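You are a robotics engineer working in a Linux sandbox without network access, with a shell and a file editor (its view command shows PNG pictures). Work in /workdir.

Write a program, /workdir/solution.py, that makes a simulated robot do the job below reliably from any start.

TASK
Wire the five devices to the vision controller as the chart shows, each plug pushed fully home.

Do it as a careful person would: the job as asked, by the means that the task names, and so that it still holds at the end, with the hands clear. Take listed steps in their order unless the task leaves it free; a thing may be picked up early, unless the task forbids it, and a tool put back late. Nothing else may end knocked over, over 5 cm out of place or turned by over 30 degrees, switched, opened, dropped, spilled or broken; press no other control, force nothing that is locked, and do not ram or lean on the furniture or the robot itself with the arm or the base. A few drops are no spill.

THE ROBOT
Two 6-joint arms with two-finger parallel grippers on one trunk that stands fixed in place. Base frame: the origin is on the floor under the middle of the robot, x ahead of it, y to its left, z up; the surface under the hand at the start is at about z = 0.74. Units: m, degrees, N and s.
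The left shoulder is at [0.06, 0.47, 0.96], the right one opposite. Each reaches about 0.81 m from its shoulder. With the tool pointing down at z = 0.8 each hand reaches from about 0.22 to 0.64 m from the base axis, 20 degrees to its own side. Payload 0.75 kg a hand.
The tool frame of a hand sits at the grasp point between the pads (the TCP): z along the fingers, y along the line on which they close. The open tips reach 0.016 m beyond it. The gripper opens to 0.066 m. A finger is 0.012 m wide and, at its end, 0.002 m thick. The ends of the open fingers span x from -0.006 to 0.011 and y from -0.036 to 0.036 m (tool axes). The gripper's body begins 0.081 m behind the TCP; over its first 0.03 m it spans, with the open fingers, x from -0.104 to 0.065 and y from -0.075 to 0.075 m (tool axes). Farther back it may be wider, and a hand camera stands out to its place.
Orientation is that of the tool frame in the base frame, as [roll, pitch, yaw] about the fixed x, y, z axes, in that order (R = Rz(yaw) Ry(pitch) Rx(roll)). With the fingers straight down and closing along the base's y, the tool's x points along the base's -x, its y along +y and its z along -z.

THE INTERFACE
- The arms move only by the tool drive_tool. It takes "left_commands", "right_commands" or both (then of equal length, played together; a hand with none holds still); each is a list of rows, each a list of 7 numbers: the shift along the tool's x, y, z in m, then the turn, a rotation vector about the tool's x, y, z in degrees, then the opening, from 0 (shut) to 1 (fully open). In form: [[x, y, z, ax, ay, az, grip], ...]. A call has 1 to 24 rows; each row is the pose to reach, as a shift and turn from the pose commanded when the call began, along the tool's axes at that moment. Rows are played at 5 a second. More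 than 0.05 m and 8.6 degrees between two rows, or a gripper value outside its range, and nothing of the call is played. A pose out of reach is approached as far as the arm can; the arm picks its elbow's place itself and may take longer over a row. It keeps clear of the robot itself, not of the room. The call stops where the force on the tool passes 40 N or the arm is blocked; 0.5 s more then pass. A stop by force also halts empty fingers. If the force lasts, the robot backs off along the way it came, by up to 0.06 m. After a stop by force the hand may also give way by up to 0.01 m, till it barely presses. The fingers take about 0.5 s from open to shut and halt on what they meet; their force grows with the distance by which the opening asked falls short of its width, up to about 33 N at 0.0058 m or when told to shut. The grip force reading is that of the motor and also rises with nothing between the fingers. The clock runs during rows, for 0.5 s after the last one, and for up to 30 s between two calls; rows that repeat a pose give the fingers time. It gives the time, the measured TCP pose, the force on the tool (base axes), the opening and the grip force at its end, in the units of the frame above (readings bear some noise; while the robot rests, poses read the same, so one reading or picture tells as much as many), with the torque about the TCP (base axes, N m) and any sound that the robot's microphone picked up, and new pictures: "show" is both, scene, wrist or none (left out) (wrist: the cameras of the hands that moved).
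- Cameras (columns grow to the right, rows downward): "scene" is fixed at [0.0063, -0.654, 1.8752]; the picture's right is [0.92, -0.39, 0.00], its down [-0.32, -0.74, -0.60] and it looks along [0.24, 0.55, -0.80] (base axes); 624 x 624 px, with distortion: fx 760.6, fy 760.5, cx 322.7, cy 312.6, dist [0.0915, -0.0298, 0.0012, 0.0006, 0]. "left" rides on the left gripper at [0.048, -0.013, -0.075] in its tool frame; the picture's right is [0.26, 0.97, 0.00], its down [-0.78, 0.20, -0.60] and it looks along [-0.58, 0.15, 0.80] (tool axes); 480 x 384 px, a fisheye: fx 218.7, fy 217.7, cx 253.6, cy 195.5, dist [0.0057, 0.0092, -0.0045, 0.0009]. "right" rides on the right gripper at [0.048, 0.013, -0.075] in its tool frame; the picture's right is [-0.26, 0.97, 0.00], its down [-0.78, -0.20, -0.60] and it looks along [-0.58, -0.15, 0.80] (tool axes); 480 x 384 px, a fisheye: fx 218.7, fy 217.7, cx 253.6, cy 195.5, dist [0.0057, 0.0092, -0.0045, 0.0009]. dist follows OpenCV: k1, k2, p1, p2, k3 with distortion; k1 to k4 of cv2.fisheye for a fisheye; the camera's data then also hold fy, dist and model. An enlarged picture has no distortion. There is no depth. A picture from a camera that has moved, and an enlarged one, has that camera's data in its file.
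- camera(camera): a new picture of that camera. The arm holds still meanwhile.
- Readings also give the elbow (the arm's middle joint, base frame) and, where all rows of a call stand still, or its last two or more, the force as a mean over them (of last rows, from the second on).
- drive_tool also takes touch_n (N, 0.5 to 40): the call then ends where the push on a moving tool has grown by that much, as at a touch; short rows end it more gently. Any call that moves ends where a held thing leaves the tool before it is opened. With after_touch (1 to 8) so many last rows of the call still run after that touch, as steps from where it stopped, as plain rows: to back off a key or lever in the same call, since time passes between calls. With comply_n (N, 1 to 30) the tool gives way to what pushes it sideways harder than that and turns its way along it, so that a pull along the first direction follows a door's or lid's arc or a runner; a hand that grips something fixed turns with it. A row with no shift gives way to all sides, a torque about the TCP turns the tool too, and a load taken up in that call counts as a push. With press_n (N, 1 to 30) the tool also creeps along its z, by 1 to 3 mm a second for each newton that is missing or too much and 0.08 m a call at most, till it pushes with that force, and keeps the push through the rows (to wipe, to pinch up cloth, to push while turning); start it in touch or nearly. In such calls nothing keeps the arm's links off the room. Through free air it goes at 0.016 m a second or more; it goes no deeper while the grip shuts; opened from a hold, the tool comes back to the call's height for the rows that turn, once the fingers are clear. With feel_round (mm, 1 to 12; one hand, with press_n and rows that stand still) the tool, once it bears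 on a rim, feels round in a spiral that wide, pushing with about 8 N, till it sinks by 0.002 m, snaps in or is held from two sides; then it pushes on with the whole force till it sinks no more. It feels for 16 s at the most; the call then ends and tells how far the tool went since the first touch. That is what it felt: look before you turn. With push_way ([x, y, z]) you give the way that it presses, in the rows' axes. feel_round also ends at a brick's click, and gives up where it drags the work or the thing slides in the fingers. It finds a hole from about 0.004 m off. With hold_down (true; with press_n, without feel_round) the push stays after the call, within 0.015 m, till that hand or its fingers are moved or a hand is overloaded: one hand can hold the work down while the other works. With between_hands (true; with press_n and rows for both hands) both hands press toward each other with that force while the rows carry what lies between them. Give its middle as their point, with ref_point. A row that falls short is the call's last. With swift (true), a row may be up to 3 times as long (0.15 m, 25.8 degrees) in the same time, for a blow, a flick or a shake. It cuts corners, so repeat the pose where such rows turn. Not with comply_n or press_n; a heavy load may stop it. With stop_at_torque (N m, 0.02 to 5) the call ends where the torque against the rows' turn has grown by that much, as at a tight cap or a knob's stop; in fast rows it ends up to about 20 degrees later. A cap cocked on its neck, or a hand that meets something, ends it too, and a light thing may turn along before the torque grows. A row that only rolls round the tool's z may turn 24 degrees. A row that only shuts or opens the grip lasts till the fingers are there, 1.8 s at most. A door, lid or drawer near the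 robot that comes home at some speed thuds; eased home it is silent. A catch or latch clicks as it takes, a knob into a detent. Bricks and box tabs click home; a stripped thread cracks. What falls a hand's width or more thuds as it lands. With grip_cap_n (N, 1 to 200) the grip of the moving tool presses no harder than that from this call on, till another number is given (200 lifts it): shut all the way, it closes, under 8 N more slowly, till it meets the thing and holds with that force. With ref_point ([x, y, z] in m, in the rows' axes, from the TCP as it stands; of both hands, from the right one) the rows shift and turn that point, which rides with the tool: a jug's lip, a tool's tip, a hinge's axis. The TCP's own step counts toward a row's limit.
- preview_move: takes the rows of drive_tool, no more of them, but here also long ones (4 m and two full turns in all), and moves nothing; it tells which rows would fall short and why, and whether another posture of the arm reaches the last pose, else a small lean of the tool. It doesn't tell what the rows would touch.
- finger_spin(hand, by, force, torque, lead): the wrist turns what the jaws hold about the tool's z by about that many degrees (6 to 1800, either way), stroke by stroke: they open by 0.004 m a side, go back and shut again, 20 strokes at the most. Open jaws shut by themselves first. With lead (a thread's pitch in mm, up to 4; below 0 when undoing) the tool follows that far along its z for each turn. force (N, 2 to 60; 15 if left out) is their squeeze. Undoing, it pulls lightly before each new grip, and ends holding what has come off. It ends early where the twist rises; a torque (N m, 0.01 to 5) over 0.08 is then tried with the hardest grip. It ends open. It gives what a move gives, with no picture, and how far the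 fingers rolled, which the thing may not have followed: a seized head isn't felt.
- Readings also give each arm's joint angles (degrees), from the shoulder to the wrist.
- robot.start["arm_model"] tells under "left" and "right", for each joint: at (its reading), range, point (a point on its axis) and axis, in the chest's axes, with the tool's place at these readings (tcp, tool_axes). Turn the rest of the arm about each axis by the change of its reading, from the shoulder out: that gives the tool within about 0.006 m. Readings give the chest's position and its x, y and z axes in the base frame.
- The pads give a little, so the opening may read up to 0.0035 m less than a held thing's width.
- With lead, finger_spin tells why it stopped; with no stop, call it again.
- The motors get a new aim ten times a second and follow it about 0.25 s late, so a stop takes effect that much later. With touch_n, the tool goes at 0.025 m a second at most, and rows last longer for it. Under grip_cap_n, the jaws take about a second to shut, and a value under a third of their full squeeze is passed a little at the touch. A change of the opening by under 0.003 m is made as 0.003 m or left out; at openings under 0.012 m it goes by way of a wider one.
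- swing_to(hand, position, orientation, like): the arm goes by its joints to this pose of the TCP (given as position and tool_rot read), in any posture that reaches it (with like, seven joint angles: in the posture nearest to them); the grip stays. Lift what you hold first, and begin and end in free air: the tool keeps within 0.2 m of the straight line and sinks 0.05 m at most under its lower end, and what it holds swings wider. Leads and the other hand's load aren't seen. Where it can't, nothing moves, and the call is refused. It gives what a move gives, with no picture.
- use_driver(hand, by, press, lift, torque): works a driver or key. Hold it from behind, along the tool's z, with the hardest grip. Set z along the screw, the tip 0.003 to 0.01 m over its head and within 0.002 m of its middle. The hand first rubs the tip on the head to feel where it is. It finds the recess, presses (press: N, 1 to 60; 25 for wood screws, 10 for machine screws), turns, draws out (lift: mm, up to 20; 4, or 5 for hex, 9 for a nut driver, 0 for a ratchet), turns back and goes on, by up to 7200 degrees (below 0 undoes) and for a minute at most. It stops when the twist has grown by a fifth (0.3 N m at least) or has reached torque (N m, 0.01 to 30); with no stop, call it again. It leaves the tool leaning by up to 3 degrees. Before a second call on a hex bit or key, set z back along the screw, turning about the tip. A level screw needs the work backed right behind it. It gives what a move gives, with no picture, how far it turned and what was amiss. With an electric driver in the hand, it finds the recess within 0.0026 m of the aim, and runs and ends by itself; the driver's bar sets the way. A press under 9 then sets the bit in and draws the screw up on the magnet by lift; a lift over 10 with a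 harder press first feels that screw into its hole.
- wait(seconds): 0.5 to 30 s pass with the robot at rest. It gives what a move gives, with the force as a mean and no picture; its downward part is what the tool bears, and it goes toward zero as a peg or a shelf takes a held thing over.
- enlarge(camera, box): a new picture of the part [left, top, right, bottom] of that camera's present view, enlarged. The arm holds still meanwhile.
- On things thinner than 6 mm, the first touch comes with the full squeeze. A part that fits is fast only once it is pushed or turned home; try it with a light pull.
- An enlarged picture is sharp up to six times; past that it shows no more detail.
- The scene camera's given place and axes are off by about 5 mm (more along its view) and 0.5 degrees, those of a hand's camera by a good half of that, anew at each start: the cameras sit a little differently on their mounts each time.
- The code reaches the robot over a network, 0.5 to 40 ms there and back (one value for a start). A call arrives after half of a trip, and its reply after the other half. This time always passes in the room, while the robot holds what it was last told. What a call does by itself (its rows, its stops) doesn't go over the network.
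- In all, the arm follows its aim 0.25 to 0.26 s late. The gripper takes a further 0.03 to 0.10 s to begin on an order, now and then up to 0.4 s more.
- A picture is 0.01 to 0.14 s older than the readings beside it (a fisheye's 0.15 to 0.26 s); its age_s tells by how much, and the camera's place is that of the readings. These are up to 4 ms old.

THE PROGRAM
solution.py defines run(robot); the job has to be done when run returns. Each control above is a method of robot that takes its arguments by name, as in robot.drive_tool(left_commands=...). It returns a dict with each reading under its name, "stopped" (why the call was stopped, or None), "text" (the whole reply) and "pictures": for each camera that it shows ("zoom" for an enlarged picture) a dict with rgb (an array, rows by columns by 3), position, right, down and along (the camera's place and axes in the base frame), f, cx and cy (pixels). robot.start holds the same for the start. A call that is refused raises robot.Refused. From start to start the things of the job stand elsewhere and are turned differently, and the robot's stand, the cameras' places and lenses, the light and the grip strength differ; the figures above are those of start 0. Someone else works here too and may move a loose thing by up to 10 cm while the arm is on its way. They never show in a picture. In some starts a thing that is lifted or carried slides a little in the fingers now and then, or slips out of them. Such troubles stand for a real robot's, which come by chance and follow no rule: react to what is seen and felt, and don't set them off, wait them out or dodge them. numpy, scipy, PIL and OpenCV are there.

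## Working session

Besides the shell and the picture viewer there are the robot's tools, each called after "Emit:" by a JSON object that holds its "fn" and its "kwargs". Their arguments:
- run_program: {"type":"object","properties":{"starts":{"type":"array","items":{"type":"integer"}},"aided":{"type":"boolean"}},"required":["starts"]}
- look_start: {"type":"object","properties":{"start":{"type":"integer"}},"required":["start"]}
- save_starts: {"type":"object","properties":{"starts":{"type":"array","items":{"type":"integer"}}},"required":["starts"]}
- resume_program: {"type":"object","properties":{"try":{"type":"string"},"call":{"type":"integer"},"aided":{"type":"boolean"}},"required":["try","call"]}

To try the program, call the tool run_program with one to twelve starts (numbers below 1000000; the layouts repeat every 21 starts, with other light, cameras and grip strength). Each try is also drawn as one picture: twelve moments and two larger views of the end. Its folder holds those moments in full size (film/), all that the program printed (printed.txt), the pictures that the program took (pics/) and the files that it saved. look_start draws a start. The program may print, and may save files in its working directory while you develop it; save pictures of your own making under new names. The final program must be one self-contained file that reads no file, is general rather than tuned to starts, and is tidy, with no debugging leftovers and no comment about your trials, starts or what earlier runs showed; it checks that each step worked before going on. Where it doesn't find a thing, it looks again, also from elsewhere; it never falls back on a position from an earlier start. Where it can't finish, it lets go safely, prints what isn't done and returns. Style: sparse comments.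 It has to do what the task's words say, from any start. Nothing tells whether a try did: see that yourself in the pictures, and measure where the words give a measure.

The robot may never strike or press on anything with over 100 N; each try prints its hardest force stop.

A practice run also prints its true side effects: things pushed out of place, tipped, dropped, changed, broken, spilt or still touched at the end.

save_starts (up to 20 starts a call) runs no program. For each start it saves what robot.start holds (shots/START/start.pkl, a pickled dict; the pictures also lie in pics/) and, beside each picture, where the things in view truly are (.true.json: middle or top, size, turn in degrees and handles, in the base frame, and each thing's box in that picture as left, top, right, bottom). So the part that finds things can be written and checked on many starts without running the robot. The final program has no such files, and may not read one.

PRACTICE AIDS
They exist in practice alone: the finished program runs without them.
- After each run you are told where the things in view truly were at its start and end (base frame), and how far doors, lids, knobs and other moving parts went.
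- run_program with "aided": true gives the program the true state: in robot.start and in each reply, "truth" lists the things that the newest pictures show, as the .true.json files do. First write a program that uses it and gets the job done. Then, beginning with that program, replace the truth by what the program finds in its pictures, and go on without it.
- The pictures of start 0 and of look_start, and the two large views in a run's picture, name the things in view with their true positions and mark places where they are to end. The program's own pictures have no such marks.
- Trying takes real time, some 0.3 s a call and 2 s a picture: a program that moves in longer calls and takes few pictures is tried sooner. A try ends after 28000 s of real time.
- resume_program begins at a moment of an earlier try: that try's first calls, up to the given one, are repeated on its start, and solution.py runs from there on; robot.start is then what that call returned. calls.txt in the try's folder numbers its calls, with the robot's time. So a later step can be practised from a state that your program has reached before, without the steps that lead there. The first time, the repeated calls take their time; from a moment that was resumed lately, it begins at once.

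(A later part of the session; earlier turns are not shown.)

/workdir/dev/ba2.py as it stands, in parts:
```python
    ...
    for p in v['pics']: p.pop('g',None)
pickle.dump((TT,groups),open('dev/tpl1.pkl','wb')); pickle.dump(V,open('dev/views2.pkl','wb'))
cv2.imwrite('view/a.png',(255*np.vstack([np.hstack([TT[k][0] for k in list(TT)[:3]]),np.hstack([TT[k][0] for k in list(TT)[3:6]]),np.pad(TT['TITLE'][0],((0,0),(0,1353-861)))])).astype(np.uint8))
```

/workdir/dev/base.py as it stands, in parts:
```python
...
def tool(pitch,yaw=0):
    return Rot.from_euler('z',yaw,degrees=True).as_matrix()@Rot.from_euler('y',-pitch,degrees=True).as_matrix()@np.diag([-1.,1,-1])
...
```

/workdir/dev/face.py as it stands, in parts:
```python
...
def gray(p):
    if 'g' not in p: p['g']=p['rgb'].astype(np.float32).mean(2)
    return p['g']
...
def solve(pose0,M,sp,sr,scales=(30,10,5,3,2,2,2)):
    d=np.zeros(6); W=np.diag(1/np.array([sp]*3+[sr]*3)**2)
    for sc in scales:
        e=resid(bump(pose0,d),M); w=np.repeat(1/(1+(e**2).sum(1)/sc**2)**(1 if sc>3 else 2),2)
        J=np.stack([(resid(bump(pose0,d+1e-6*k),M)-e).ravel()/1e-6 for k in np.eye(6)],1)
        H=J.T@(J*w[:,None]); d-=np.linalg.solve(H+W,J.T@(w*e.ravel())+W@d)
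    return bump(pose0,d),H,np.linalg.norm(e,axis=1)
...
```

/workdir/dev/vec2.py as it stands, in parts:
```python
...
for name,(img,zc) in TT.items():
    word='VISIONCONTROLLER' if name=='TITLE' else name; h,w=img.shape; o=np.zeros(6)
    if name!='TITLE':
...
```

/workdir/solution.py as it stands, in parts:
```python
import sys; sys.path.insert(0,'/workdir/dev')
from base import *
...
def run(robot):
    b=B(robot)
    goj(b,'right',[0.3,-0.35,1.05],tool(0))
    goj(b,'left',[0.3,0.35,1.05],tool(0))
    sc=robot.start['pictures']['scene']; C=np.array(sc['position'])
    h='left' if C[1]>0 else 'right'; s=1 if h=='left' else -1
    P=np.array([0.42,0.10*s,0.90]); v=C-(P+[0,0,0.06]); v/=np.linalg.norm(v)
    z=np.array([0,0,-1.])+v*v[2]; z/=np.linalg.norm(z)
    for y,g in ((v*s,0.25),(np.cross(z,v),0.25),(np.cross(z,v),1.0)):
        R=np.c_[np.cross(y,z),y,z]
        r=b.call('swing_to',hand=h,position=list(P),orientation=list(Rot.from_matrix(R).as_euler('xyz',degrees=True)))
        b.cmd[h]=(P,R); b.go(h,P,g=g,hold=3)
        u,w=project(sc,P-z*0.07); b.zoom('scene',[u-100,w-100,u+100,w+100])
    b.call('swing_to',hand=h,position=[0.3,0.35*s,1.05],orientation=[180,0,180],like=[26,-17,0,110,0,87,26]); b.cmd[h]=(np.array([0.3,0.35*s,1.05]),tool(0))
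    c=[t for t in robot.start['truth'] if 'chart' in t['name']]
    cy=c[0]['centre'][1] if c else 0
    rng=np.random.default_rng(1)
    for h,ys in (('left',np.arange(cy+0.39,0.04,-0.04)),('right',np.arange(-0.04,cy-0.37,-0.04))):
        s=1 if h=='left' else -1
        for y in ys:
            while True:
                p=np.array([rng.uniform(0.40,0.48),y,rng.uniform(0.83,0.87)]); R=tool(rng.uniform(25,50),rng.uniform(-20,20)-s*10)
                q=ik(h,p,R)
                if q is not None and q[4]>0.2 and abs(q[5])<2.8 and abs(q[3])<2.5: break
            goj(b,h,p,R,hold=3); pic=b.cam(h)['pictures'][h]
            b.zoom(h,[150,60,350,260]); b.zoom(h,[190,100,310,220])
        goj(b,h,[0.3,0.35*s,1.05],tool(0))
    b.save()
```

```bash
cd /workdir; cat > src/10_geometry.py <<'E'
import cv2
import numpy as np
from scipy.spatial.transform import Rotation

MM = 0.001
DEG = np.pi / 180
HANDS = ('left', 'right')
SIDE = {'left': 1.0, 'right': -1.0}
TABLE = 0.74


# ---------------------------------------------------------------- geometry

def frame(R=None, p=(0, 0, 0)):
    T = np.eye(4)
    if R is not None:
        T[:3, :3] = R
    T[:3, 3] = p
    return T


def shift(x=0.0, y=0.0, z=0.0):
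    return frame(None, (x, y, z))


def turn(axis, angle):
    c, s = np.cos(angle), np.sin(angle)
    i, j = (axis + 1) % 3, (axis + 2) % 3
    T = np.eye(4)
    T[i, i], T[i, j], T[j, i], T[j, j] = c, -s, s, c
    return T


def inv(T):
    return frame(T[:3, :3].T, -T[:3, :3].T @ T[:3, 3])


def place(T, X):
    return np.asarray(X, float) @ T[:3, :3].T + T[:3, 3]


def twist(d):
    return frame(cv2.Rodrigues(np.array(d[3:6], float))[0], d[:3])


def untwist(T):
    return np.r_[T[:3, 3], Rotation.from_matrix(T[:3, :3]).as_rotvec()]


def unit(v):
    return v / (np.linalg.norm(v, axis=-1, keepdims=True) + 1e-12)


def wrap(a):
    return (a + np.pi) % (2 * np.pi) - np.pi


def heading(T):
    return np.arctan2(T[1, 0], T[0, 0])


def spread(length, angle):
    return np.diag(1 / np.repeat([length, angle], 3) ** 2)


def tool_axes(pitch, yaw=0.0, lean=0.0):
    """Fingers down, tipped by pitch toward the heading yaw and rolled by lean about it."""
    return turn(2, yaw) @ turn(0, lean) @ turn(1, np.pi - pitch)


# ---------------------------------------------------------------- kinematics

UPPER, BEND, FORE, REACH = np.hypot(0.3, 0.05955), np.arctan2(0.05955, 0.3), 0.3, 0.19975


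def shoulder(hand):
    return np.array([0.06, 0.47 * SIDE[hand], 0.96])


def links(hand, q):
    """Frames at the elbow, the wrist and the tool."""
    elbow = frame(None, shoulder(hand)) @ turn(2, q[0]) @ turn(1, q[1] + BEND) @ shift(z=UPPER)
    wrist = elbow @ turn(1, q[2] - BEND) @ shift(z=FORE) @ turn(2, q[3])
    return elbow, wrist, wrist @ turn(1, q[4]) @ turn(2, q[5]) @ shift(z=REACH)


def forward(hand, q):
    return links(hand, q)[2]


def joints(hand, T):
    w = T[:3, 3] - REACH * T[:3, 2] - shoulder(hand)
    d = np.linalg.norm(w)
    if not 0.1 < d < UPPER + FORE - 1e-4:
        return None
    waist, slope = np.arctan2(w[1], w[0]), np.arctan2(np.hypot(w[0], w[1]), w[2])
    upper = slope - np.arccos((UPPER ** 2 + d * d - FORE ** 2) / (2 * UPPER * d)) - BEND
    fore = slope + np.arccos((FORE ** 2 + d * d - UPPER ** 2) / (2 * FORE * d))
    M = (turn(2, waist) @ turn(1, fore)).T @ T
    return np.array([waist, upper, fore - upper, np.arctan2(M[1, 2], M[0, 2]),
                     np.arccos(np.clip(M[2, 2], -1, 1)), np.arctan2(M[2, 1], -M[2, 0])])


# ---------------------------------------------------------------- pictures

class Picture:
    def __init__(self, data):
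        self.rgb = np.ascontiguousarray(data['rgb'])
        self.gray = self.rgb.astype(np.float32).mean(2)
        self.f = np.array([data['f'], data.get('fy', data['f'])])
        self.c = np.array([data['cx'], data['cy']])
        self.fisheye = data.get('model') == 'fisheye'
        self.k = data.get('dist')
        u, _, v = np.linalg.svd(np.array([data['right'], data['down'], data['along']]).T)
        self.pose = frame(u @ v, data['position'])

    def stretch(self, t):
        k, t2 = self.k, t * t
        return 1 + t2 * (k[0] + t2 * (k[1] + t2 * (k[2] + t2 * k[3])))

    def project(self, X):
        if not self.fisheye:
            return X[..., :2] / np.maximum(X[..., 2:], 1e-4) * self.f + self.c
        r = np.hypot(X[..., :1], X[..., 1:2]) + 1e-12
        t = np.arctan2(r, X[..., 2:])
        return X[..., :2] * (t * self.stretch(t) / r) * self.f + self.c

    def rays(self, uv):
        v = (np.asarray(uv, float) - self.c) / self.f
        if not self.fisheye:
            return unit(np.concatenate([v, np.ones_like(v[..., :1])], -1))
        t = r = np.hypot(v[..., :1], v[..., 1:]) + 1e-12
        for _ in range(6):
            t = r / self.stretch(t)
        return np.concatenate([v / r * np.sin(t), np.cos(t)], -1)

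    def inside(self, uv, margin=2):
        return ((uv > margin) & (uv < np.array(self.gray.shape[::-1]) - 1 - margin)).all(-1)

    def sample(self, X, image=None):
        uv = self.project(X).astype(np.float32)
        return cv2.remap(self.gray if image is None else image, uv[..., 0], uv[..., 1], cv2.INTER_LINEAR)
E
python3 - <<'E'
import sys; sys.path.insert(0,'/workdir/dev')
import pickle,numpy as np
from font import GLYPHS
W=pickle.load(open('/workdir/dev/words0.pkl','rb'))
s='''

# ---------------------------------------------------------------- the lettered faces of the rig
# Rig frame: origin on the controller's face at socket height, x into the face, y to the left.

GLYPHS = {
'''+''.join(f"    {k!r}: {v!r},\n" for k,v in GLYPHS.items())+'}\n'
open('/workdir/src/20_glyphs.py','w').write(s)
E
cat > src/21_face.py <<'E'
# word: letter height, height over the socket, left edges of the letters, half size of the socket's outline (mm)
WORDS = {
    'NETWORK': (5.07, 18.69, (-18.7, -13.41, -8.87, -4.54, 2.74, 8.55, 13.83), (7.0, 5.0)),
    'CAMERA': (5.87, 18.68, (-18.51, -12.55, -6.05, 1.12, 6.74, 12.49), (7.0, 5.0)),
    'LIGHT': (7.8, 18.58, (-16.28, -9.46, -6.51, 2.45, 10.05), (3.67,)),
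    'TRIGGER': (5.86, 18.74, (-19.01, -13.4, -7.42, -5.26, 1.23, 7.91, 13.55), (2.67,)),
    'READER': (6.17, 18.86, (-18.31, -11.85, -6.45, 0.47, 6.77, 12.75), (7.16, 3.27)),
    'MONITOR': (5.6, 18.53, (-18.35, -11.91, -5.35, 0.48, 2.25, 7.25, 13.62), (8.18, 3.2)),
    'VISIONCONTROLLER': (5.35, -24.27, (-40.56, -34.97, -33.1, -27.82, -25.89, -19.75, -12.35, -6.94, -0.82, 4.33,
                                        9.42, 14.63, 20.75, 25.41, 30.07, 35.17), ()),
}
PORTS = {'NETWORK': 0.1125, 'CAMERA': 0.0675, 'LIGHT': 0.0225, 'TRIGGER': -0.0225, 'READER': -0.0675,
         'MONITOR': -0.1125}
DEVICES = {'CAMERA': 0.3836, 'LIGHT': 0.2864, 'TRIGGER': 0.1922, 'READER': -0.1997, 'MONITOR': -0.338}
LABELS = [*PORTS.items(), *DEVICES.items(), ('VISIONCONTROLLER', 0.0)]
SOCKET_Z = 0.78
DOT = 0.1 * MM
drawn = {}


def lettering(word, blur):
    """The word and its socket's outline as an image centred on the socket, DOT to the pixel."""
    if (word, blur) in drawn:
        return drawn[word, blur]
    if blur:
        image = cv2.GaussianBlur(lettering(word, 0), (0, 0), blur)
    else:
        cap, z, edges, outline = WORDS[word]
        nx, nz = (250 if outline else 470), 320
        fine = np.zeros((4 * (2 * nz + 1), 4 * (2 * nx + 1)), np.uint8)
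        for letter, x in zip(word, edges):
            loops = [np.array(s.split(), float).reshape(-1, 2) for s in GLYPHS[letter].split(',')]
            loops = [((p - [0, 30]) * cap / 60 + [x, -z]) * 10 + [nx + 0.375, nz + 0.375] for p in loops]
            cv2.fillPoly(fine, [np.round(p * 64).astype(np.int32) for p in loops], 255, cv2.LINE_8, 4)
        image = cv2.resize(fine.astype(np.float32) / 255, None, fx=0.25, fy=0.25, interpolation=cv2.INTER_AREA)
        if outline:
            X, Z = np.meshgrid(np.arange(-nx, nx + 1) / 10, np.arange(-nz, nz + 1) / 10)
            d = np.hypot(X, Z) - outline[0] if len(outline) == 1 else np.maximum(abs(X) - outline[0], abs(Z) - outline[1])
            image += (0.65 * np.exp(-0.5 * (d / 0.25) ** 2)).astype(np.float32)
    drawn[word, blur] = image
    return image


def face_grid(y, z, ny, nz, step):
    Y, Z = np.meshgrid(y - np.arange(-ny, ny + 1) * step, z - np.arange(-nz, nz + 1) * step)
    return np.stack([0 * Y, Y, Z], -1)


def pattern(word, y, z, ny, nz, step, blur):
    image = lettering(word, round(1.3 ** round(np.log(blur / DOT) / np.log(1.3)), 2))
    uv = ((np.array(image.shape[::-1]) - 1) / 2 - face_grid(y, z, ny, nz, step)[..., 1:] / DOT).astype(np.float32)
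    return cv2.remap(image, uv[..., 0], uv[..., 1], cv2.INTER_LINEAR)


def patches(word):
    z, outline = WORDS[word][1] * MM, WORDS[word][3]
    if not outline:
        return [(y * MM, z, 0.005, 0.0038) for y in range(-36, 37, 8)]
    socket = [(0, 0, 0.0055, 0.0055)] if len(outline) == 1 else [(y, 0, 0.0045, 0.007) for y in (-0.006, 0.006)]
    return [(y * MM, z, 0.0045, 0.0055) for y in range(-15, 16, 6)] + socket


def match_patch(pic, rig, word, y0, patch, search):
    """Where a bit of lettering shows: its place on the rig, its ray, its spread and its score."""
    y, z, hy, hz = patch
    X = np.array([0, y0 + y, z])
    v = place(rig, X)
    if v[2] < 0.5 * np.linalg.norm(v) or v @ rig[:3, 0] < 0.35 * np.linalg.norm(v):
        return None
    uv = pic.project(place(rig, X + np.array([[0, 0, 0], [0, MM, 0], [0, 0, MM], [0, hy, hz], [0, -hy, hz],
                                              [0, hy, -hz], [0, -hy, -hz]])))
    pixel = MM / np.sqrt(np.linalg.norm(uv[1] - uv[0]) * np.linalg.norm(uv[2] - uv[0]))
    if not pic.inside(uv).all() or pixel > 0.9 * MM:
        return None
    step = max(0.15 * MM, 0.6 * pixel)
    ny, nz, n = int(hy / step), int(hz / step), int(search / step) + 2
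    seen = pic.sample(place(rig, face_grid(X[1], z, ny + n, nz + n, step)))
    s = cv2.matchTemplate(seen, pattern(word, y, z, ny, nz, step, np.hypot(0.14 * MM, 1.1 * pixel)), cv2.TM_CCOEFF_NORMED)
    j, i = np.unravel_index(s.argmax(), s.shape)
    if min(i, j) == 0 or max(i, j) == 2 * n or s[j, i] < 0.78:
        return None
    s = s[j - 1:j + 2, i - 1:i + 2].astype(float)
    cross = (s[2, 2] + s[0, 0] - s[2, 0] - s[0, 2]) / 4
    curve = -np.array([[s[1] @ [1, -2, 1], cross], [cross, s[:, 1] @ [1, -2, 1]]])
    if np.linalg.eigvalsh(curve)[0] < 1e-4:
        return None
    d = np.clip(np.linalg.solve(curve, np.array([s[1, 2] - s[1, 0], s[2, 1] - s[0, 1]]) / 2), -1, 1) + [i - n, j - n]
    sigma = max(0.04 * MM, 0.2 * pixel) * (1 + 8 * (1 - s[1, 1]))
    return np.r_[X, unit(place(rig, X - np.r_[0, d] * step)), sigma]


def match_face(pics, camera, search):
    rig, found = inv(camera), []
    for word, y0 in LABELS:
        for patch in patches(word):
            for pic in pics[::-1]:
                m = match_patch(pic, rig, word, y0, patch, search)
                if m is not None:
                    found.append(m)
                    break
    return np.array(found).reshape(-1, 7)


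def face_error(camera, found):
    c, d = camera[:3, 3], found[:, 3:6] @ camera[:3, :3].T
    return (c - d * c[0] / d[:, :1] - found[:, :3])[:, 1:] / found[:, 6:]


def solve_face(guess, found, prior):
    """Robust camera pose from the matches, with the information that they give on it."""
    d = np.zeros(6)
    for scale in (100, 30, 10, 5, 3, 2, 2, 2, 2):
        camera = guess @ twist(d)
        e = face_error(camera, found)
        w = np.repeat((1 + (e ** 2).sum(1) / scale ** 2) ** (-1.0 if scale > 3 else -2.0), 2)
        J = np.stack([(face_error(camera @ twist(k * 1e-6), found) - e).ravel() for k in np.eye(6)], 1) / 1e-6
        info = J.T @ (J * w[:, None])
        d -= np.linalg.solve(info + prior, J.T @ (w * e.ravel()) + prior @ d)
    return guess @ twist(d), info, found[np.linalg.norm(e, axis=1) < 3]


def fit_face(pics, guess, prior, searches=(0.004, 0.0012)):
    camera = guess
    for search in searches:
        found = match_face(pics, camera, search)
        if len(found) < 2:
            return guess, np.zeros((6, 6)), found[:0]
        camera, info, good = solve_face(guess, found, prior)
    return camera, info, good
E
cat > build.py <<'E'
import glob,sys
parts=sorted(glob.glob('/workdir/src/[0-9]*.py'))
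s=''.join(open(p).read() for p in parts)
open('/workdir/dev/sol.py','w').write(s)
if len(sys.argv)>1:
    open('/workdir/solution.py','w').write(s+(open(sys.argv[1]).read() if sys.argv[1]!='final' else ''))
E
python3 build.py; cat > dev/ba3.py <<'E'
import sys; sys.path.insert(0,'/workdir/dev')
import pickle,time
from sol import *
import sol
np.set_printoptions(precision=2,suppress=True,linewidth=200)
V=pickle.load(open('dev/views2.pkl','rb'))
t=time.time()
for v in V:
    pics=[Picture(p) for p in v['pics']]
    v['T'],v['H'],v['F']=fit_face(pics,frame(v['pose'][1],v['pose'][0]),spread(0.02,0.2),(0.002,0.0012))
    v['nom']=pics[0].pose; del v['pics']
print(time.time()-t, [len(v['F']) for v in V])
print(np.median(np.concatenate([abs(face_error(v['T'],v['F'])) for v in V])))
G=len(LABELS); ys=np.array([y for _,y in LABELS]); words=list(WORDS)
for v in V:
    F=v['F']; g=np.abs(F[:,1:2]-ys[:11]).argmin(1); g[F[:,2]<-0.01]=11; v['g']=g; v['w']=np.array([words.index(LABELS[i][0]) for i in g]); v['t']=abs(F[:,2])>0.01
# per group dx,dy,dz ; per word dy,dz,scale ; text dx ; face tilt 
N=3*G+3*7+1; n=len(V); x=np.zeros(N)
def res(x,T,v):
    F=v['F']; X=F[:,:3].copy(); w=x[3*G:-1].reshape(7,3)[v['w']]; t=v['t']
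    X[:,1]+=t*(w[:,0]+w[:,2]*(F[:,1]-ys[v['g']])); X[:,2]+=t*w[:,1]; X[:,0]+=t*x[-1]
    X+=x[:3*G].reshape(G,3)[v['g']]
    c=T[:3,3]; d=F[:,3:6]@T[:3,:3].T
    return ((c+d*(X[:,:1]-c[0])/d[:,:1]-X)[:,1:]/F[:,6:]).ravel()
for mode in (0,1):
  x=np.zeros(N)
  for it in range(6):
    H=np.zeros((N+6*n,)*2); gr=np.zeros(N+6*n); ee=[]
    for a,v in enumerate(V):
        e=res(x,v['T'],v); w=1/(1+(e/0.5)**2); ee+=list(e)
        J=np.array([(res(x+1e-6*k,v['T'],v)-e)/1e-6 for k in np.eye(N)]+[(res(x,v['T']@twist(1e-6*k),v)-e)/1e-6 for k in np.eye(6)]).T
        idx=list(range(N))+list(range(N+6*a,N+6*a+6)); H[np.ix_(idx,idx)]+=J.T@(J*w[:,None]); gr[idx]+=J.T@(w*e)
    pr=np.r_[np.full(3*G,1e14),np.tile([1e4,1e4,1e2],7),1e4]
    for g in range(6,11):
        pr[3*g+1]=1e4
        if mode==0: pr[3*g]=pr[3*g+2]=1e4
    pr[33]=1e4
    H[:N,:N]+=np.diag(pr); gr[:N]+=pr*x; H[N:,N:]+=np.eye(6*n)*10
    d=-np.linalg.solve(H,gr); x+=d[:N]
    for a,v in enumerate(V): v['T']=v['T']@twist(d[N+6*a:N+6*a+6])
  print('med',np.median(np.abs(ee))); print(1000*x[:3*G].reshape(-1,3).T); print(x[3*G:-1].reshape(-1,3).T*[[1000],[1000],[100]],x[-1]*1000)
pickle.dump(V,open('dev/views3.pkl','wb'))
E
python3 dev/ba3.py
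```

```text
12.401293516159058 [13, 17, 17, 16, 20, 23, 23, 46, 44, 52, 31, 32, 43, 23, 22, 18, 20, 8, 16, 16, 8, 8, 8, 15, 16, 17, 19, 17, 20, 13, 24, 27, 34, 24, 19, 14, 12, 8, 10, 14, 26, 30, 11, 21, 36, 14, 15, 41, 29, 8, 14, 27, 38, 16, 11, 24, 27, 14, 24, 33, 10]
0.19466519083698297
med 0.15121644011695898
[[-0.    0.    0.   -0.    0.   -0.    0.18  0.25  0.08 -0.08 -0.23  8.04]
 [-0.   -0.    0.   -0.    0.   -0.   -0.24 -0.15  0.09  0.19  0.42  0.  ]
 [-0.   -0.    0.   -0.    0.    0.   -0.34 -0.21 -0.1   0.19  0.36  0.  ]]
[[ 0.04  0.04  0.08  0.11  0.06  0.06  0.01]
 [-0.41 -0.39 -0.35 -0.41 -0.51 -0.33  0.3 ]
 [-0.01 -0.    0.07  0.    0.02 -0.11  0.08]] -3.235257425765834
med 0.12387791456342319
[[-0.    0.    0.   -0.    0.   -0.   -0.    0.   -0.   -0.   -0.   10.64]
 [-0.   -0.    0.   -0.    0.    0.   -0.15 -0.08  0.16  0.22  0.45 -0.  ]
 [ 0.    0.   -0.    0.   -0.   -0.   -0.    0.   -0.    0.    0.    0.  ]]
[[ 0.03  0.01  0.05  0.08  0.04  0.05 -0.01]
 [-0.63 -0.62 -0.58 -0.65 -0.75 -0.57  0.62]
 [ 0.04  0.02  0.05 -0.01  0.   -0.12  0.09]] -4.337702023716681
```

```bash
cd /workdir; sed -i 's/np.tile(\[1e4,1e4,1e2\],7),1e4\]/np.tile([1e4,1e4,1e2],7),1e14]/' dev/ba3.py; python3 dev/ba3.py | tail -16
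```

```text
12.502005815505981 [13, 17, 17, 16, 20, 23, 23, 46, 44, 52, 31, 32, 43, 23, 22, 18, 20, 8, 16, 16, 8, 8, 8, 15, 16, 17, 19, 17, 20, 13, 24, 27, 34, 24, 19, 14, 12, 8, 10, 14, 26, 30, 11, 21, 36, 14, 15, 41, 29, 8, 14, 27, 38, 16, 11, 24, 27, 14, 24, 33, 10]
0.19466519083698297
med 0.11448852524951904
[[-0.    0.    0.   -0.    0.   -0.    0.17  0.21  0.08 -0.05 -0.3   0.6 ]
 [-0.   -0.    0.   -0.    0.   -0.   -0.2  -0.13  0.09  0.19  0.47  0.  ]
 [-0.   -0.    0.   -0.    0.    0.   -0.4  -0.25 -0.11  0.21  0.46 -0.  ]]
[[ 0.04  0.04  0.08  0.1   0.06  0.06  0.  ]
 [-0.14 -0.12 -0.08 -0.14 -0.23 -0.07 -0.18]
 [-0.01  0.01  0.09 -0.    0.02 -0.07  0.08]] -1.6274631150947965e-08
med 0.12169128929966808
[[-0.    0.   -0.   -0.    0.   -0.   -0.    0.   -0.    0.   -0.    0.62]
 [-0.   -0.    0.   -0.    0.    0.   -0.12 -0.06  0.16  0.21  0.43 -0.  ]
 [ 0.    0.   -0.    0.   -0.   -0.   -0.    0.   -0.    0.    0.   -0.  ]]
[[ 0.03  0.01  0.05  0.08  0.04  0.05 -0.01]
 [-0.12 -0.11 -0.07 -0.14 -0.24 -0.07 -0.2 ]
 [ 0.05  0.03  0.07 -0.01 -0.   -0.08  0.09]] -1.7386416506256387e-08
```

```bash
cd /workdir; python3 - <<'E'
s=open('src/21_face.py').read()
for a,b in (('5.07, 18.69','5.07, 18.57'),('5.87, 18.68','5.87, 18.57'),('7.8, 18.58','7.8, 18.51'),('5.86, 18.74','5.86, 18.6'),('6.17, 18.86','6.17, 18.62'),('5.6, 18.53','5.6, 18.46'),('-24.27','-24.47'),("0.3836, 'LIGHT': 0.2864, 'TRIGGER': 0.1922, 'READER': -0.1997, 'MONITOR': -0.338","0.3835, 'LIGHT': 0.2865, 'TRIGGER': 0.1925, 'READER': -0.1995, 'MONITOR': -0.3375")):
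    assert a in s; s=s.replace(a,b)
open('src/21_face.py','w').write(s)
E
python3 build.py; cat > dev/v4.py <<'E'
import sys; sys.path.insert(0,'/workdir/dev')
import pickle
from sol import *
V=pickle.load(open('dev/views2.pkl','rb'))
for v in V:
    pics=[Picture(p) for p in v['pics']]
    v['T'],v['H'],v['F']=fit_face(pics,frame(v['pose'][1],v['pose'][0]),spread(0.02,0.2),(0.002,0.0012))
    v['nom']=pics[0].pose; del v['pics']
pickle.dump(V,open('dev/views3.pkl','wb'))
E
python3 dev/v4.py
cat > dev/armfit.py <<'E'
import sys; sys.path.insert(0,'/workdir/dev')
import pickle
from sol import *
from scipy.optimize import least_squares
np.set_printoptions(precision=2,suppress=True,linewidth=200)
V=pickle.load(open('dev/views3.pkl','rb'))
def rd_pose(r,h): return frame(Rotation.from_euler('xyz',r[h+'_tool_rot'],degrees=True).as_matrix(),r[h+'_position'])
for v in V:
    h=v['h']; T=rd_pose(v['rd'],h); v['mount']=inv(T)@v['nom']; 
for h in HANDS:
    M=np.array([untwist(v['mount']) for v in V if v['h']==h]); print(h,M.mean(0)*1000,M.std(0)*1000)
    for run in sorted({v['run'] for v in V}):
        M=np.array([untwist(v['mount']) for v in V if v['h']==h and v['run']==run]); print('  ',run,M.mean(0)*1000,M.std(0)*1000)
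for v in V[:22]:
    h=v['h']; print(np.degrees(joints(h,rd_pose(v['rd'],h))),v['rd'][h+'_joint angles'], np.sqrt(np.diag(np.linalg.inv(v['H'])))*[1e3,1e3,1e3,57,57,57])
E
python3 dev/armfit.py
```

```text
left [  48.14  -12.88  -74.02 -544.   -419.61 1263.62] [0.42 0.7  0.34 0.86 1.04 1.25]
   004_start1 [  47.79  -12.88  -73.76 -544.41 -418.03 1263.7 ] [0.04 0.08 0.02 0.37 0.58 0.21]
   004_start2 [  48.58  -12.04  -74.36 -543.83 -418.62 1263.6 ] [0.18 0.23 0.14 0.14 0.18 0.16]
   004_start3 [  48.01  -11.85  -73.81 -543.71 -419.2  1263.46] [0.14 0.01 0.14 0.91 0.08 0.21]
   004_start4 [  47.63  -12.25  -73.59 -544.61 -418.58 1266.66] [0.04 0.13 0.26 0.6  0.27 0.02]
   004_start5 [  48.41  -13.82  -74.08 -543.01 -420.82 1263.47] [0.16 0.12 0.07 0.33 1.33 0.15]
   004_start6 [  47.83  -12.46  -74.02 -543.74 -420.   1266.68] [0.02 0.13 0.02 1.11 0.16 0.39]
   005_start0 [  47.82  -12.52  -73.8  -544.19 -419.3  1263.09] [0.1  0.22 0.17 0.9  0.66 0.5 ]
   008_start11 [  48.63  -13.72  -74.38 -543.96 -420.48 1262.92] [0.22 0.15 0.24 0.81 0.67 0.35]
right [  47.4    13.32  -75.32 -448.41 -583.23 1758.62] [0.52 0.38 0.4  0.71 1.09 1.26]
   004_start1 [  47.71   13.43  -75.25 -448.68 -582.04 1759.26] [0.04 0.07 0.05 0.18 0.28 0.24]
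   004_start2 [  48.55   12.6   -75.82 -448.25 -582.58 1758.62] [0. 0. 0. 0. 0. 0.]
   004_start3 [  48.17   13.25  -76.21 -449.18 -582.53 1758.95] [0.03 0.02 0.09 0.26 1.   0.06]
   004_start4 [  47.96   13.63  -75.6  -449.04 -580.94 1761.6 ] [0.14 0.04 0.05 0.47 0.43 0.01]
   004_start5 [  46.81   12.95  -75.12 -447.5  -584.25 1759.01] [0. 0. 0. 0. 0. 0.]
   004_start6 [  47.77   13.17  -75.41 -447.72 -583.73 1761.43] [0.06 0.04 0.01 0.11 0.54 0.1 ]
   005_start0 [  47.44   13.66  -75.42 -448.27 -583.14 1757.98] [0.16 0.13 0.18 0.67 0.63 0.35]
   008_start11 [  46.74   12.88  -74.85 -448.49 -584.22 1757.84] [0.18 0.17 0.23 0.77 0.68 0.39]
[ -9.55   3.2  136.66  74.49   5.93 -82.02] [9.5, 3.2, 0.0, 136.7, -74.1, 5.9, 81.6] [0.54 0.75 0.36 0.25 0.16 0.06]
[-12.96  -1.85 141.82  52.67   1.02 -54.87] [12.9, -1.8, 0.0, 141.8, -50.1, 1.0, 52.2] [0.45 1.34 0.4  0.37 0.11 0.04]
[-13.    -1.83 141.86  55.16   0.97 -57.71] [13.0, -1.8, 0.0, 141.8, -47.7, 1.0, 50.1] [0.45 1.34 0.4  0.37 0.11 0.04]
[ -16.18   -3.71  149.23 -152.27    5.64  153.02] [16.2, -3.7, 0.0, 149.2, -27.9, -5.6, 27.2] [0.48 2.13 0.32 0.5  0.12 0.1 ]
[-17.75  -1.04 142.85 -97.84  10.06 105.93] [17.7, -1.0, 0.0, 142.8, -82.4, -10.2, 74.2] [0.45 1.72 0.34 0.4  0.11 0.17]
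[ -24.4    -2.62  143.65 -116.24    1.82  114.48] [24.4, -2.6, 0.0, 143.6, -66.1, -1.8, 67.9] [0.53 1.31 0.24 0.3  0.13 0.1 ]
[ -28.91    4.42  140.32 -142.36    6.31  143.06] [28.9, 4.4, 0.0, 140.3, -38.0, -6.3, 37.3] [0.65 1.24 0.36 0.28 0.15 0.13]
[ -29.95   -1.06  144.62 -104.77   11.89  113.68] [30.0, -1.1, 0.0, 144.6, -75.3, -11.8, 66.4] [0.38 0.33 0.36 0.06 0.06 0.04]
[ -37.51   -1.    142.59 -142.83    2.53  140.18] [37.5, -1.0, 0.0, 142.6, -39.3, -2.4, 41.9] [0.37 0.36 0.24 0.07 0.07 0.04]
[ -39.99   -2.24  149.42 -137.39   10.21  140.07] [40.0, -2.3, 0.0, 149.4, -42.6, -10.1, 39.9] [0.36 0.5  0.33 0.07 0.05 0.05]
[ 62.5   69.59  25.4  -38.29  59.54  62.91] [62.5, 69.6, 0.0, 25.3, -38.3, 59.6, 62.9] [0.16 0.16 0.08 0.07 0.06 0.02]
[ 62.47  50.44  64.52 -46.25  39.74  71.19] [62.5, 50.5, 0.0, 64.4, -46.1, 39.8, 71.1] [0.21 0.18 0.1  0.06 0.07 0.02]
[ 61.41  54.55  51.42 -45.74  59.68  81.74] [61.4, 54.5, 0.0, 51.4, -45.7, 59.7, 81.7] [0.16 0.14 0.08 0.06 0.05 0.03]
[ 61.65  46.13  74.69 -53.47  47.81  91.75] [61.7, 46.1, 0.0, 74.7, -53.4, 47.8, 91.6] [0.39 0.47 0.11 0.16 0.13 0.03]
[ 54.84  39.28  85.62 -57.36  34.03  85.53] [54.8, 39.3, 0.0, 85.6, -57.2, 34.1, 85.4] [0.29 0.73 0.25 0.31 0.12 0.04]
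[ 59.1   37.36  87.13 -55.25  51.88 101.58] [59.1, 37.3, 0.0, 87.1, -55.1, 51.8, 101.4] [0.26 0.61 0.16 0.2  0.07 0.08]
[ 52.31  35.26  95.63 -63.63  38.37 101.11] [52.3, 35.3, 0.0, 95.6, -63.5, 38.3, 101.0] [0.22 0.58 0.24 0.25 0.09 0.06]
[ 49.95  24.9  112.84 -79.16  25.71 107.31] [50.0, 24.9, 0.0, 112.8, -78.8, 25.8, 107.0] [1.09 0.84 0.52 0.31 0.38 0.09]
[ 48.25  25.71 106.43 -65.43  39.31 105.96] [48.3, 25.7, 0.0, 106.4, -65.3, 39.4, 105.8] [0.34 0.53 0.22 0.21 0.09 0.09]
[ 46.15  22.08 120.88 -84.08  30.09 119.93] [46.2, 22.1, 0.0, 120.9, -84.0, 30.1, 119.8] [0.42 0.83 0.23 0.28 0.12 0.07]
[  33.78   18.54  124.34 -107.65   15.18  124.67] [33.8, 18.6, 0.0, 124.3, -107.7, 15.1, 124.6] [1.05 0.71 0.42 0.32 0.42 0.14]
[ 38.92  14.36 128.01 -82.41  30.36 118.97] [38.9, 14.4, 0.0, 128.0, -82.3, 30.4, 118.9] [1.64 1.14 0.87 0.42 0.55 0.2 ]
```

```bash
cd /workdir; cat > dev/armfit.py <<'E'
import sys; sys.path.insert(0,'/workdir/dev')
import pickle
from sol import *
from scipy.optimize import least_squares
np.set_printoptions(precision=2,suppress=True,linewidth=200)
V=pickle.load(open('dev/views3.pkl','rb'))
def rd_pose(r,h): return frame(Rotation.from_euler('xyz',r[h+'_tool_rot'],degrees=True).as_matrix(),r[h+'_position'])
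def rd_q(r,h):
    q=np.radians(np.delete(r[h+'_joint angles'],2)); 
    if h=='left': q[[0,3,5]]*=-1
    return q
def torques(h,q):
    e,w,t=links(h,q); s=shoulder(h)
    ms=[(0.8,s+0.75*(e[:3,3]-s)),(1.1,0.5*(e[:3,3]+w[:3,3])),(1.1,place(t,[-0.01,0,-0.12]))]
    ay=turn(2,q[0])[:3,1]
    ax=[(np.array([0,0,1.]),s,0),(ay,s,0),(ay,e[:3,3],1),(w[:3,2],w[:3,3],2),(w[:3,1],w[:3,3],2),(t[:3,2],w[:3,3],2)]
    return np.array([sum(a@np.cross(r-p,[0,0,-9.81*m]) for m,r in ms[k:]) for a,p,k in ax])
runs=sorted({v['run'] for v in V}); arms=sorted({(v['run'],v['h']) for v in V})
for v in V:
    v['q']=rd_q(v['rd'],v['h']); v['tau']=torques(v['h'],v['q']); v['F0']=inv(forward(v['h'],v['q']))@v['nom']
    C=np.linalg.inv(v['H'])*0.3**2+np.diag(np.repeat([0.5e-3,0.15*DEG],3)**2); v['L']=np.linalg.cholesky(np.linalg.inv(C)).T
NR,NA=len(runs),len(arms)
def model(x,v,mode):
    r=x[3*runs.index(v['run']):][:3]; a=x[3*NR+12*arms.index((v['run'],v['h'])):][:12]; g=x[3*NR+12*NA:]
    dq=a[:6]+(g[:6]*v['tau'] if mode>0 else 0)+(g[6:12]*np.tanh(v['tau']/[1,.3,.3,.05,.05,.02]) if mode>1 else 0)
    T=forward(v['h'],v['q']+dq)@v['F0']@twist(a[6:])
    return untwist(inv(shift(r[0],r[1],SOCKET_Z+g[12])@turn(2,r[2])@v['T'])@T)
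x0=np.r_[np.tile([0.52,0,0],NR),np.zeros(12*NA+13)]
sig=np.r_[np.tile([0.05,0.1,0.05],NR),np.tile(np.r_[np.array([1,1,1,2,2,2])*DEG*1.5,[0.002]*3,[0.3*DEG]*3],NA),np.full(12,0.05),0.003]
for mode in (0,1,2):
    f=lambda x:np.r_[np.concatenate([v['L']@model(x,v,mode) for v in V]),(x-x0)/sig]
    s=least_squares(f,x0,x_scale=sig,loss='soft_l1',f_scale=2,max_nfev=8); x=s.x
    print('mode',mode,s.cost,'g',np.degrees(x[-13:-1]),x[-1]*1000)
    E=np.array([model(x,v,mode) for v in V])*np.repeat([1000,1/DEG],3); print(np.sqrt((E**2).mean(0)))
print(x[:3*NR].reshape(-1,3)*[1000,1000,1/DEG])
for i,a in enumerate(arms): print(a,x[3*NR+12*i:][:12]*np.r_[[1/DEG]*6,[1000]*3,[1/DEG]*3])
for v,e in list(zip(V,E))[:39]: print(v['run'][4:],v['h'][0],e,v['tau'])
E
time python3 dev/armfit.py
```

```text
mode 0 7000.491703665529 g [0. 0. 0. 0. 0. 0. 0. 0. 0. 0. 0. 0.] 0.13888013697681248
[18.27  6.14  5.94  1.93  3.23  1.54]
mode 1 6700.134844161843 g [ 0.   -0.04  0.24 -0.   -0.08 -0.   -0.    0.    0.    0.    0.    0.  ] 0.05395056161801133
[17.98  5.14  5.11  2.16  3.18  1.64]
mode 2 6618.282559406172 g [-0.   -0.04  0.23  0.   -0.07 -0.    0.    0.    0.07  0.01 -0.35 -0.04] 0.05549645825142136
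[18.03  5.16  5.04  2.1   3.12  1.68]
[[515.63   3.32   0.02]
 [520.9   19.29  -0.1 ]
 [520.23   9.84  -0.01]
 [518.21   1.14  -0.02]
 [518.93  -5.41   0.05]
 [520.06 -11.71  -0.03]
 [514.53  58.66   0.  ]
 [509.04   1.52   0.05]]
('004_start1', 'left') [ 0.01 -0.01 -0.01  0.06  0.02  0.03  0.    0.    0.   -0.   -0.    0.  ]
('004_start1', 'right') [-0.02  0.02  0.01 -0.05  0.05 -0.03 -0.   -0.    0.   -0.   -0.   -0.  ]
('004_start2', 'left') [-0.01  0.   -0.01 -0.04 -0.01 -0.05 -0.   -0.   -0.   -0.    0.   -0.  ]
('004_start2', 'right') [-0.01 -0.01 -0.   -0.    0.    0.01 -0.    0.    0.    0.   -0.    0.  ]
('004_start3', 'left') [-0.03  0.    0.    0.03 -0.02  0.04 -0.   -0.   -0.   -0.   -0.    0.  ]
('004_start3', 'right') [-0.02 -0.01 -0.01  0.02 -0.01  0.04  0.    0.    0.    0.   -0.    0.  ]
('004_start4', 'left') [-0.02 -0.01 -0.02  0.01 -0.05 -0.01 -0.   -0.   -0.   -0.   -0.   -0.  ]
('004_start4', 'right') [ 0.01  0.02  0.   -0.05 -0.02 -0.04  0.   -0.    0.   -0.    0.   -0.  ]
('004_start5', 'left') [ 0.01 -0.   -0.01  0.06  0.02  0.04  0.    0.    0.   -0.   -0.    0.  ]
('004_start5', 'right') [ 0.02  0.01  0.01 -0.01  0.   -0.02 -0.   -0.   -0.   -0.    0.   -0.  ]
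('004_start6', 'left') [ 0.01 -0.01 -0.01 -0.03  0.02 -0.03  0.    0.   -0.   -0.    0.   -0.  ]
('004_start6', 'right') [ 0.02 -0.01 -0.02 -0.01 -0.06 -0.01  0.   -0.   -0.   -0.    0.    0.  ]
('005_start0', 'left') [-0.05  0.01  0.05  0.18 -0.03  0.18  0.   -0.02 -0.01 -0.   -0.    0.  ]
('005_start0', 'right') [-0.22 -0.06 -0.03  0.12  0.24  0.22 -0.02  0.02  0.02 -0.   -0.    0.  ]
('008_start11', 'left') [ 0.1   0.06  0.06  0.06  0.29  0.02  0.02 -0.01  0.01 -0.    0.    0.  ]
('008_start11', 'right') [-0.13  0.    0.01  0.1   0.16  0.14 -0.02  0.    0.01 -0.   -0.    0.  ]
start0 l [-8.91  3.28  0.57  1.86  1.7  -0.19] [ 0.    5.84  3.74 -0.06  0.1  -0.  ]
start0 l [-9.27  3.51  3.34  2.17  1.66 -0.3 ] [ 0.    5.13  3.75 -0.01  0.39 -0.  ]
start0 l [-9.45  3.19  3.12  2.19  1.77 -0.53] [ 0.    5.13  3.75 -0.01  0.41 -0.  ]
start0 l [-9.24  6.62  5.29  2.35  1.74 -0.71] [ 0.    4.48  3.38  0.02  0.57 -0.  ]
start0 l [-4.34  9.12  8.52  1.92  1.59 -1.02] [ 0.    5.11  3.62  0.1   0.21 -0.  ]
start0 l [-5.94  5.05  5.84  1.47  2.26 -0.58] [ 0.    4.95  3.69  0.01  0.27 -0.  ]
start0 l [-1.89  8.11  7.17  2.11  1.33 -0.81] [ 0.    5.71  3.44  0.03  0.53 -0.  ]
start0 l [ 0.7   6.35  8.92  0.74  1.44 -0.52] [ 0.    4.98  3.51  0.11  0.3  -0.01]
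start0 l [-0.62  4.29  7.38  1.24  1.64 -0.54] [ 0.    5.15  3.65  0.01  0.5  -0.01]
start0 l [ 2.4   7.5   8.72  1.15  1.44 -0.48] [ 0.    4.58  3.27  0.06  0.53 -0.01]
start0 r [ 4.05 -3.45  0.76 -3.44  3.2  -0.52] [ 0.   13.57  5.27  0.52  0.31  0.  ]
start0 r [ 2.1  -3.1  -3.66 -1.82  3.94 -1.33] [ 0.   12.3   4.9   0.41  0.21 -0.  ]
start0 r [-0.64 -2.13 -1.54 -2.43  3.95 -0.45] [ 0.   12.64  4.98  0.58  0.1   0.  ]
start0 r [-0.83 -1.31 -3.31 -1.3   4.18 -1.04] [ 0.   11.59  4.51  0.5  -0.03 -0.  ]
start0 r [ 3.74 -0.45 -5.5   0.34  4.28 -1.34] [ 0.   10.96  4.48  0.38  0.05 -0.  ]
start0 r [-0.27  0.95 -2.59 -0.5   4.05 -1.02] [ 0.   10.55  4.26  0.52 -0.15 -0.  ]
start0 r [ 1.11  0.17 -5.84  0.34  4.32 -1.52] [ 0.   10.17  4.07  0.41 -0.14 -0.  ]
start0 r [ 5.13 -1.04 -8.03  1.46  3.91 -1.59] [ 0.    8.75  3.8   0.28 -0.2  -0.  ]
start0 r [ 1.68  0.07 -5.15  0.76  4.14 -1.55] [ 0.    9.03  3.99  0.42 -0.18  0.  ]
start0 r [ 3.36  1.76 -8.17  2.43  4.26 -1.81] [ 0.    8.    3.39  0.29 -0.34 -0.  ]
start0 r [ 9.21 -0.95 -9.84  4.02  2.94 -2.11] [ 0.    7.74  3.56  0.15 -0.38  0.  ]
start0 r [ 6.21  1.07 -8.08  2.19  3.61 -2.2 ] [ 0.    7.06  3.42  0.3  -0.32  0.  ]
start11 l [-9.07  2.36 -0.28  1.67 -2.62 -0.75] [ 0.    6.3   3.91 -0.16  0.3   0.  ]
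start11 l [-5.47  1.86 -4.84  3.12 -1.69 -0.  ] [ 0.    7.    3.4  -0.21 -0.14  0.  ]
start11 l [-4.98  2.63 -3.53  3.39 -1.39  0.08] [ 0.    6.96  3.5  -0.26 -0.17  0.  ]
start11 l [-5.26  2.55 -2.4   3.13 -1.81 -0.39] [ 0.    7.71  3.71 -0.23 -0.04  0.  ]
start11 l [-3.72  4.37 -1.05  3.8  -1.21  0.25] [ 0.    7.23  3.52 -0.32 -0.24  0.  ]
start11 l [-4.93  7.36  5.34  0.94 -2.49 -1.51] [ 0.    7.73  4.05 -0.1   0.42  0.  ]
start11 l [-0.59  3.52 -1.16  3.75 -1.81 -0.42] [ 0.    8.92  4.   -0.3  -0.17  0.  ]
start11 l [-0.24  3.88 -0.27  3.18 -1.62  0.02] [ 0.    9.51  3.83 -0.38 -0.16  0.  ]
start11 l [-2.13  3.28  1.16  2.03 -2.77 -0.82] [ 0.   11.01  4.56 -0.34  0.19  0.  ]
start11 r [ 3.43 -0.5   1.98 -2.15  3.5  -3.13] [ 0.   11.39  4.86  0.32  0.26 -0.  ]
start11 r [ 4.42  1.   -2.05 -0.82  4.42 -2.78] [ 0.   11.07  4.5   0.49 -0.01  0.  ]
start11 r [ 8.6  -0.5  -0.65  0.92  4.49 -3.12] [ 0.    9.05  4.11  0.19 -0.03 -0.  ]
start11 r [ 7.55  1.61 -2.93  0.74  4.73 -3.13] [ 0.    9.09  3.8   0.37 -0.21 -0.  ]
start11 r [ 8.6   0.72 -4.9   0.87  4.8  -3.12] [ 0.    8.84  3.56  0.34 -0.3  -0.  ]
start11 r [ 9.44  2.99 -2.97  1.71  4.79 -3.46] [ 0.    7.58  3.36  0.29 -0.29 -0.  ]
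start11 r [14.03  2.63  0.25  1.01  3.74 -3.22] [ 0.    7.3   3.46  0.15  0.13 -0.  ]
start11 r [10.64  0.29 -3.5   1.7   4.43 -4.06] [ 0.    7.31  3.5   0.19 -0.11  0.  ]
real	0m42.808s
user	0m43.962s
sys	0m0.100s
```

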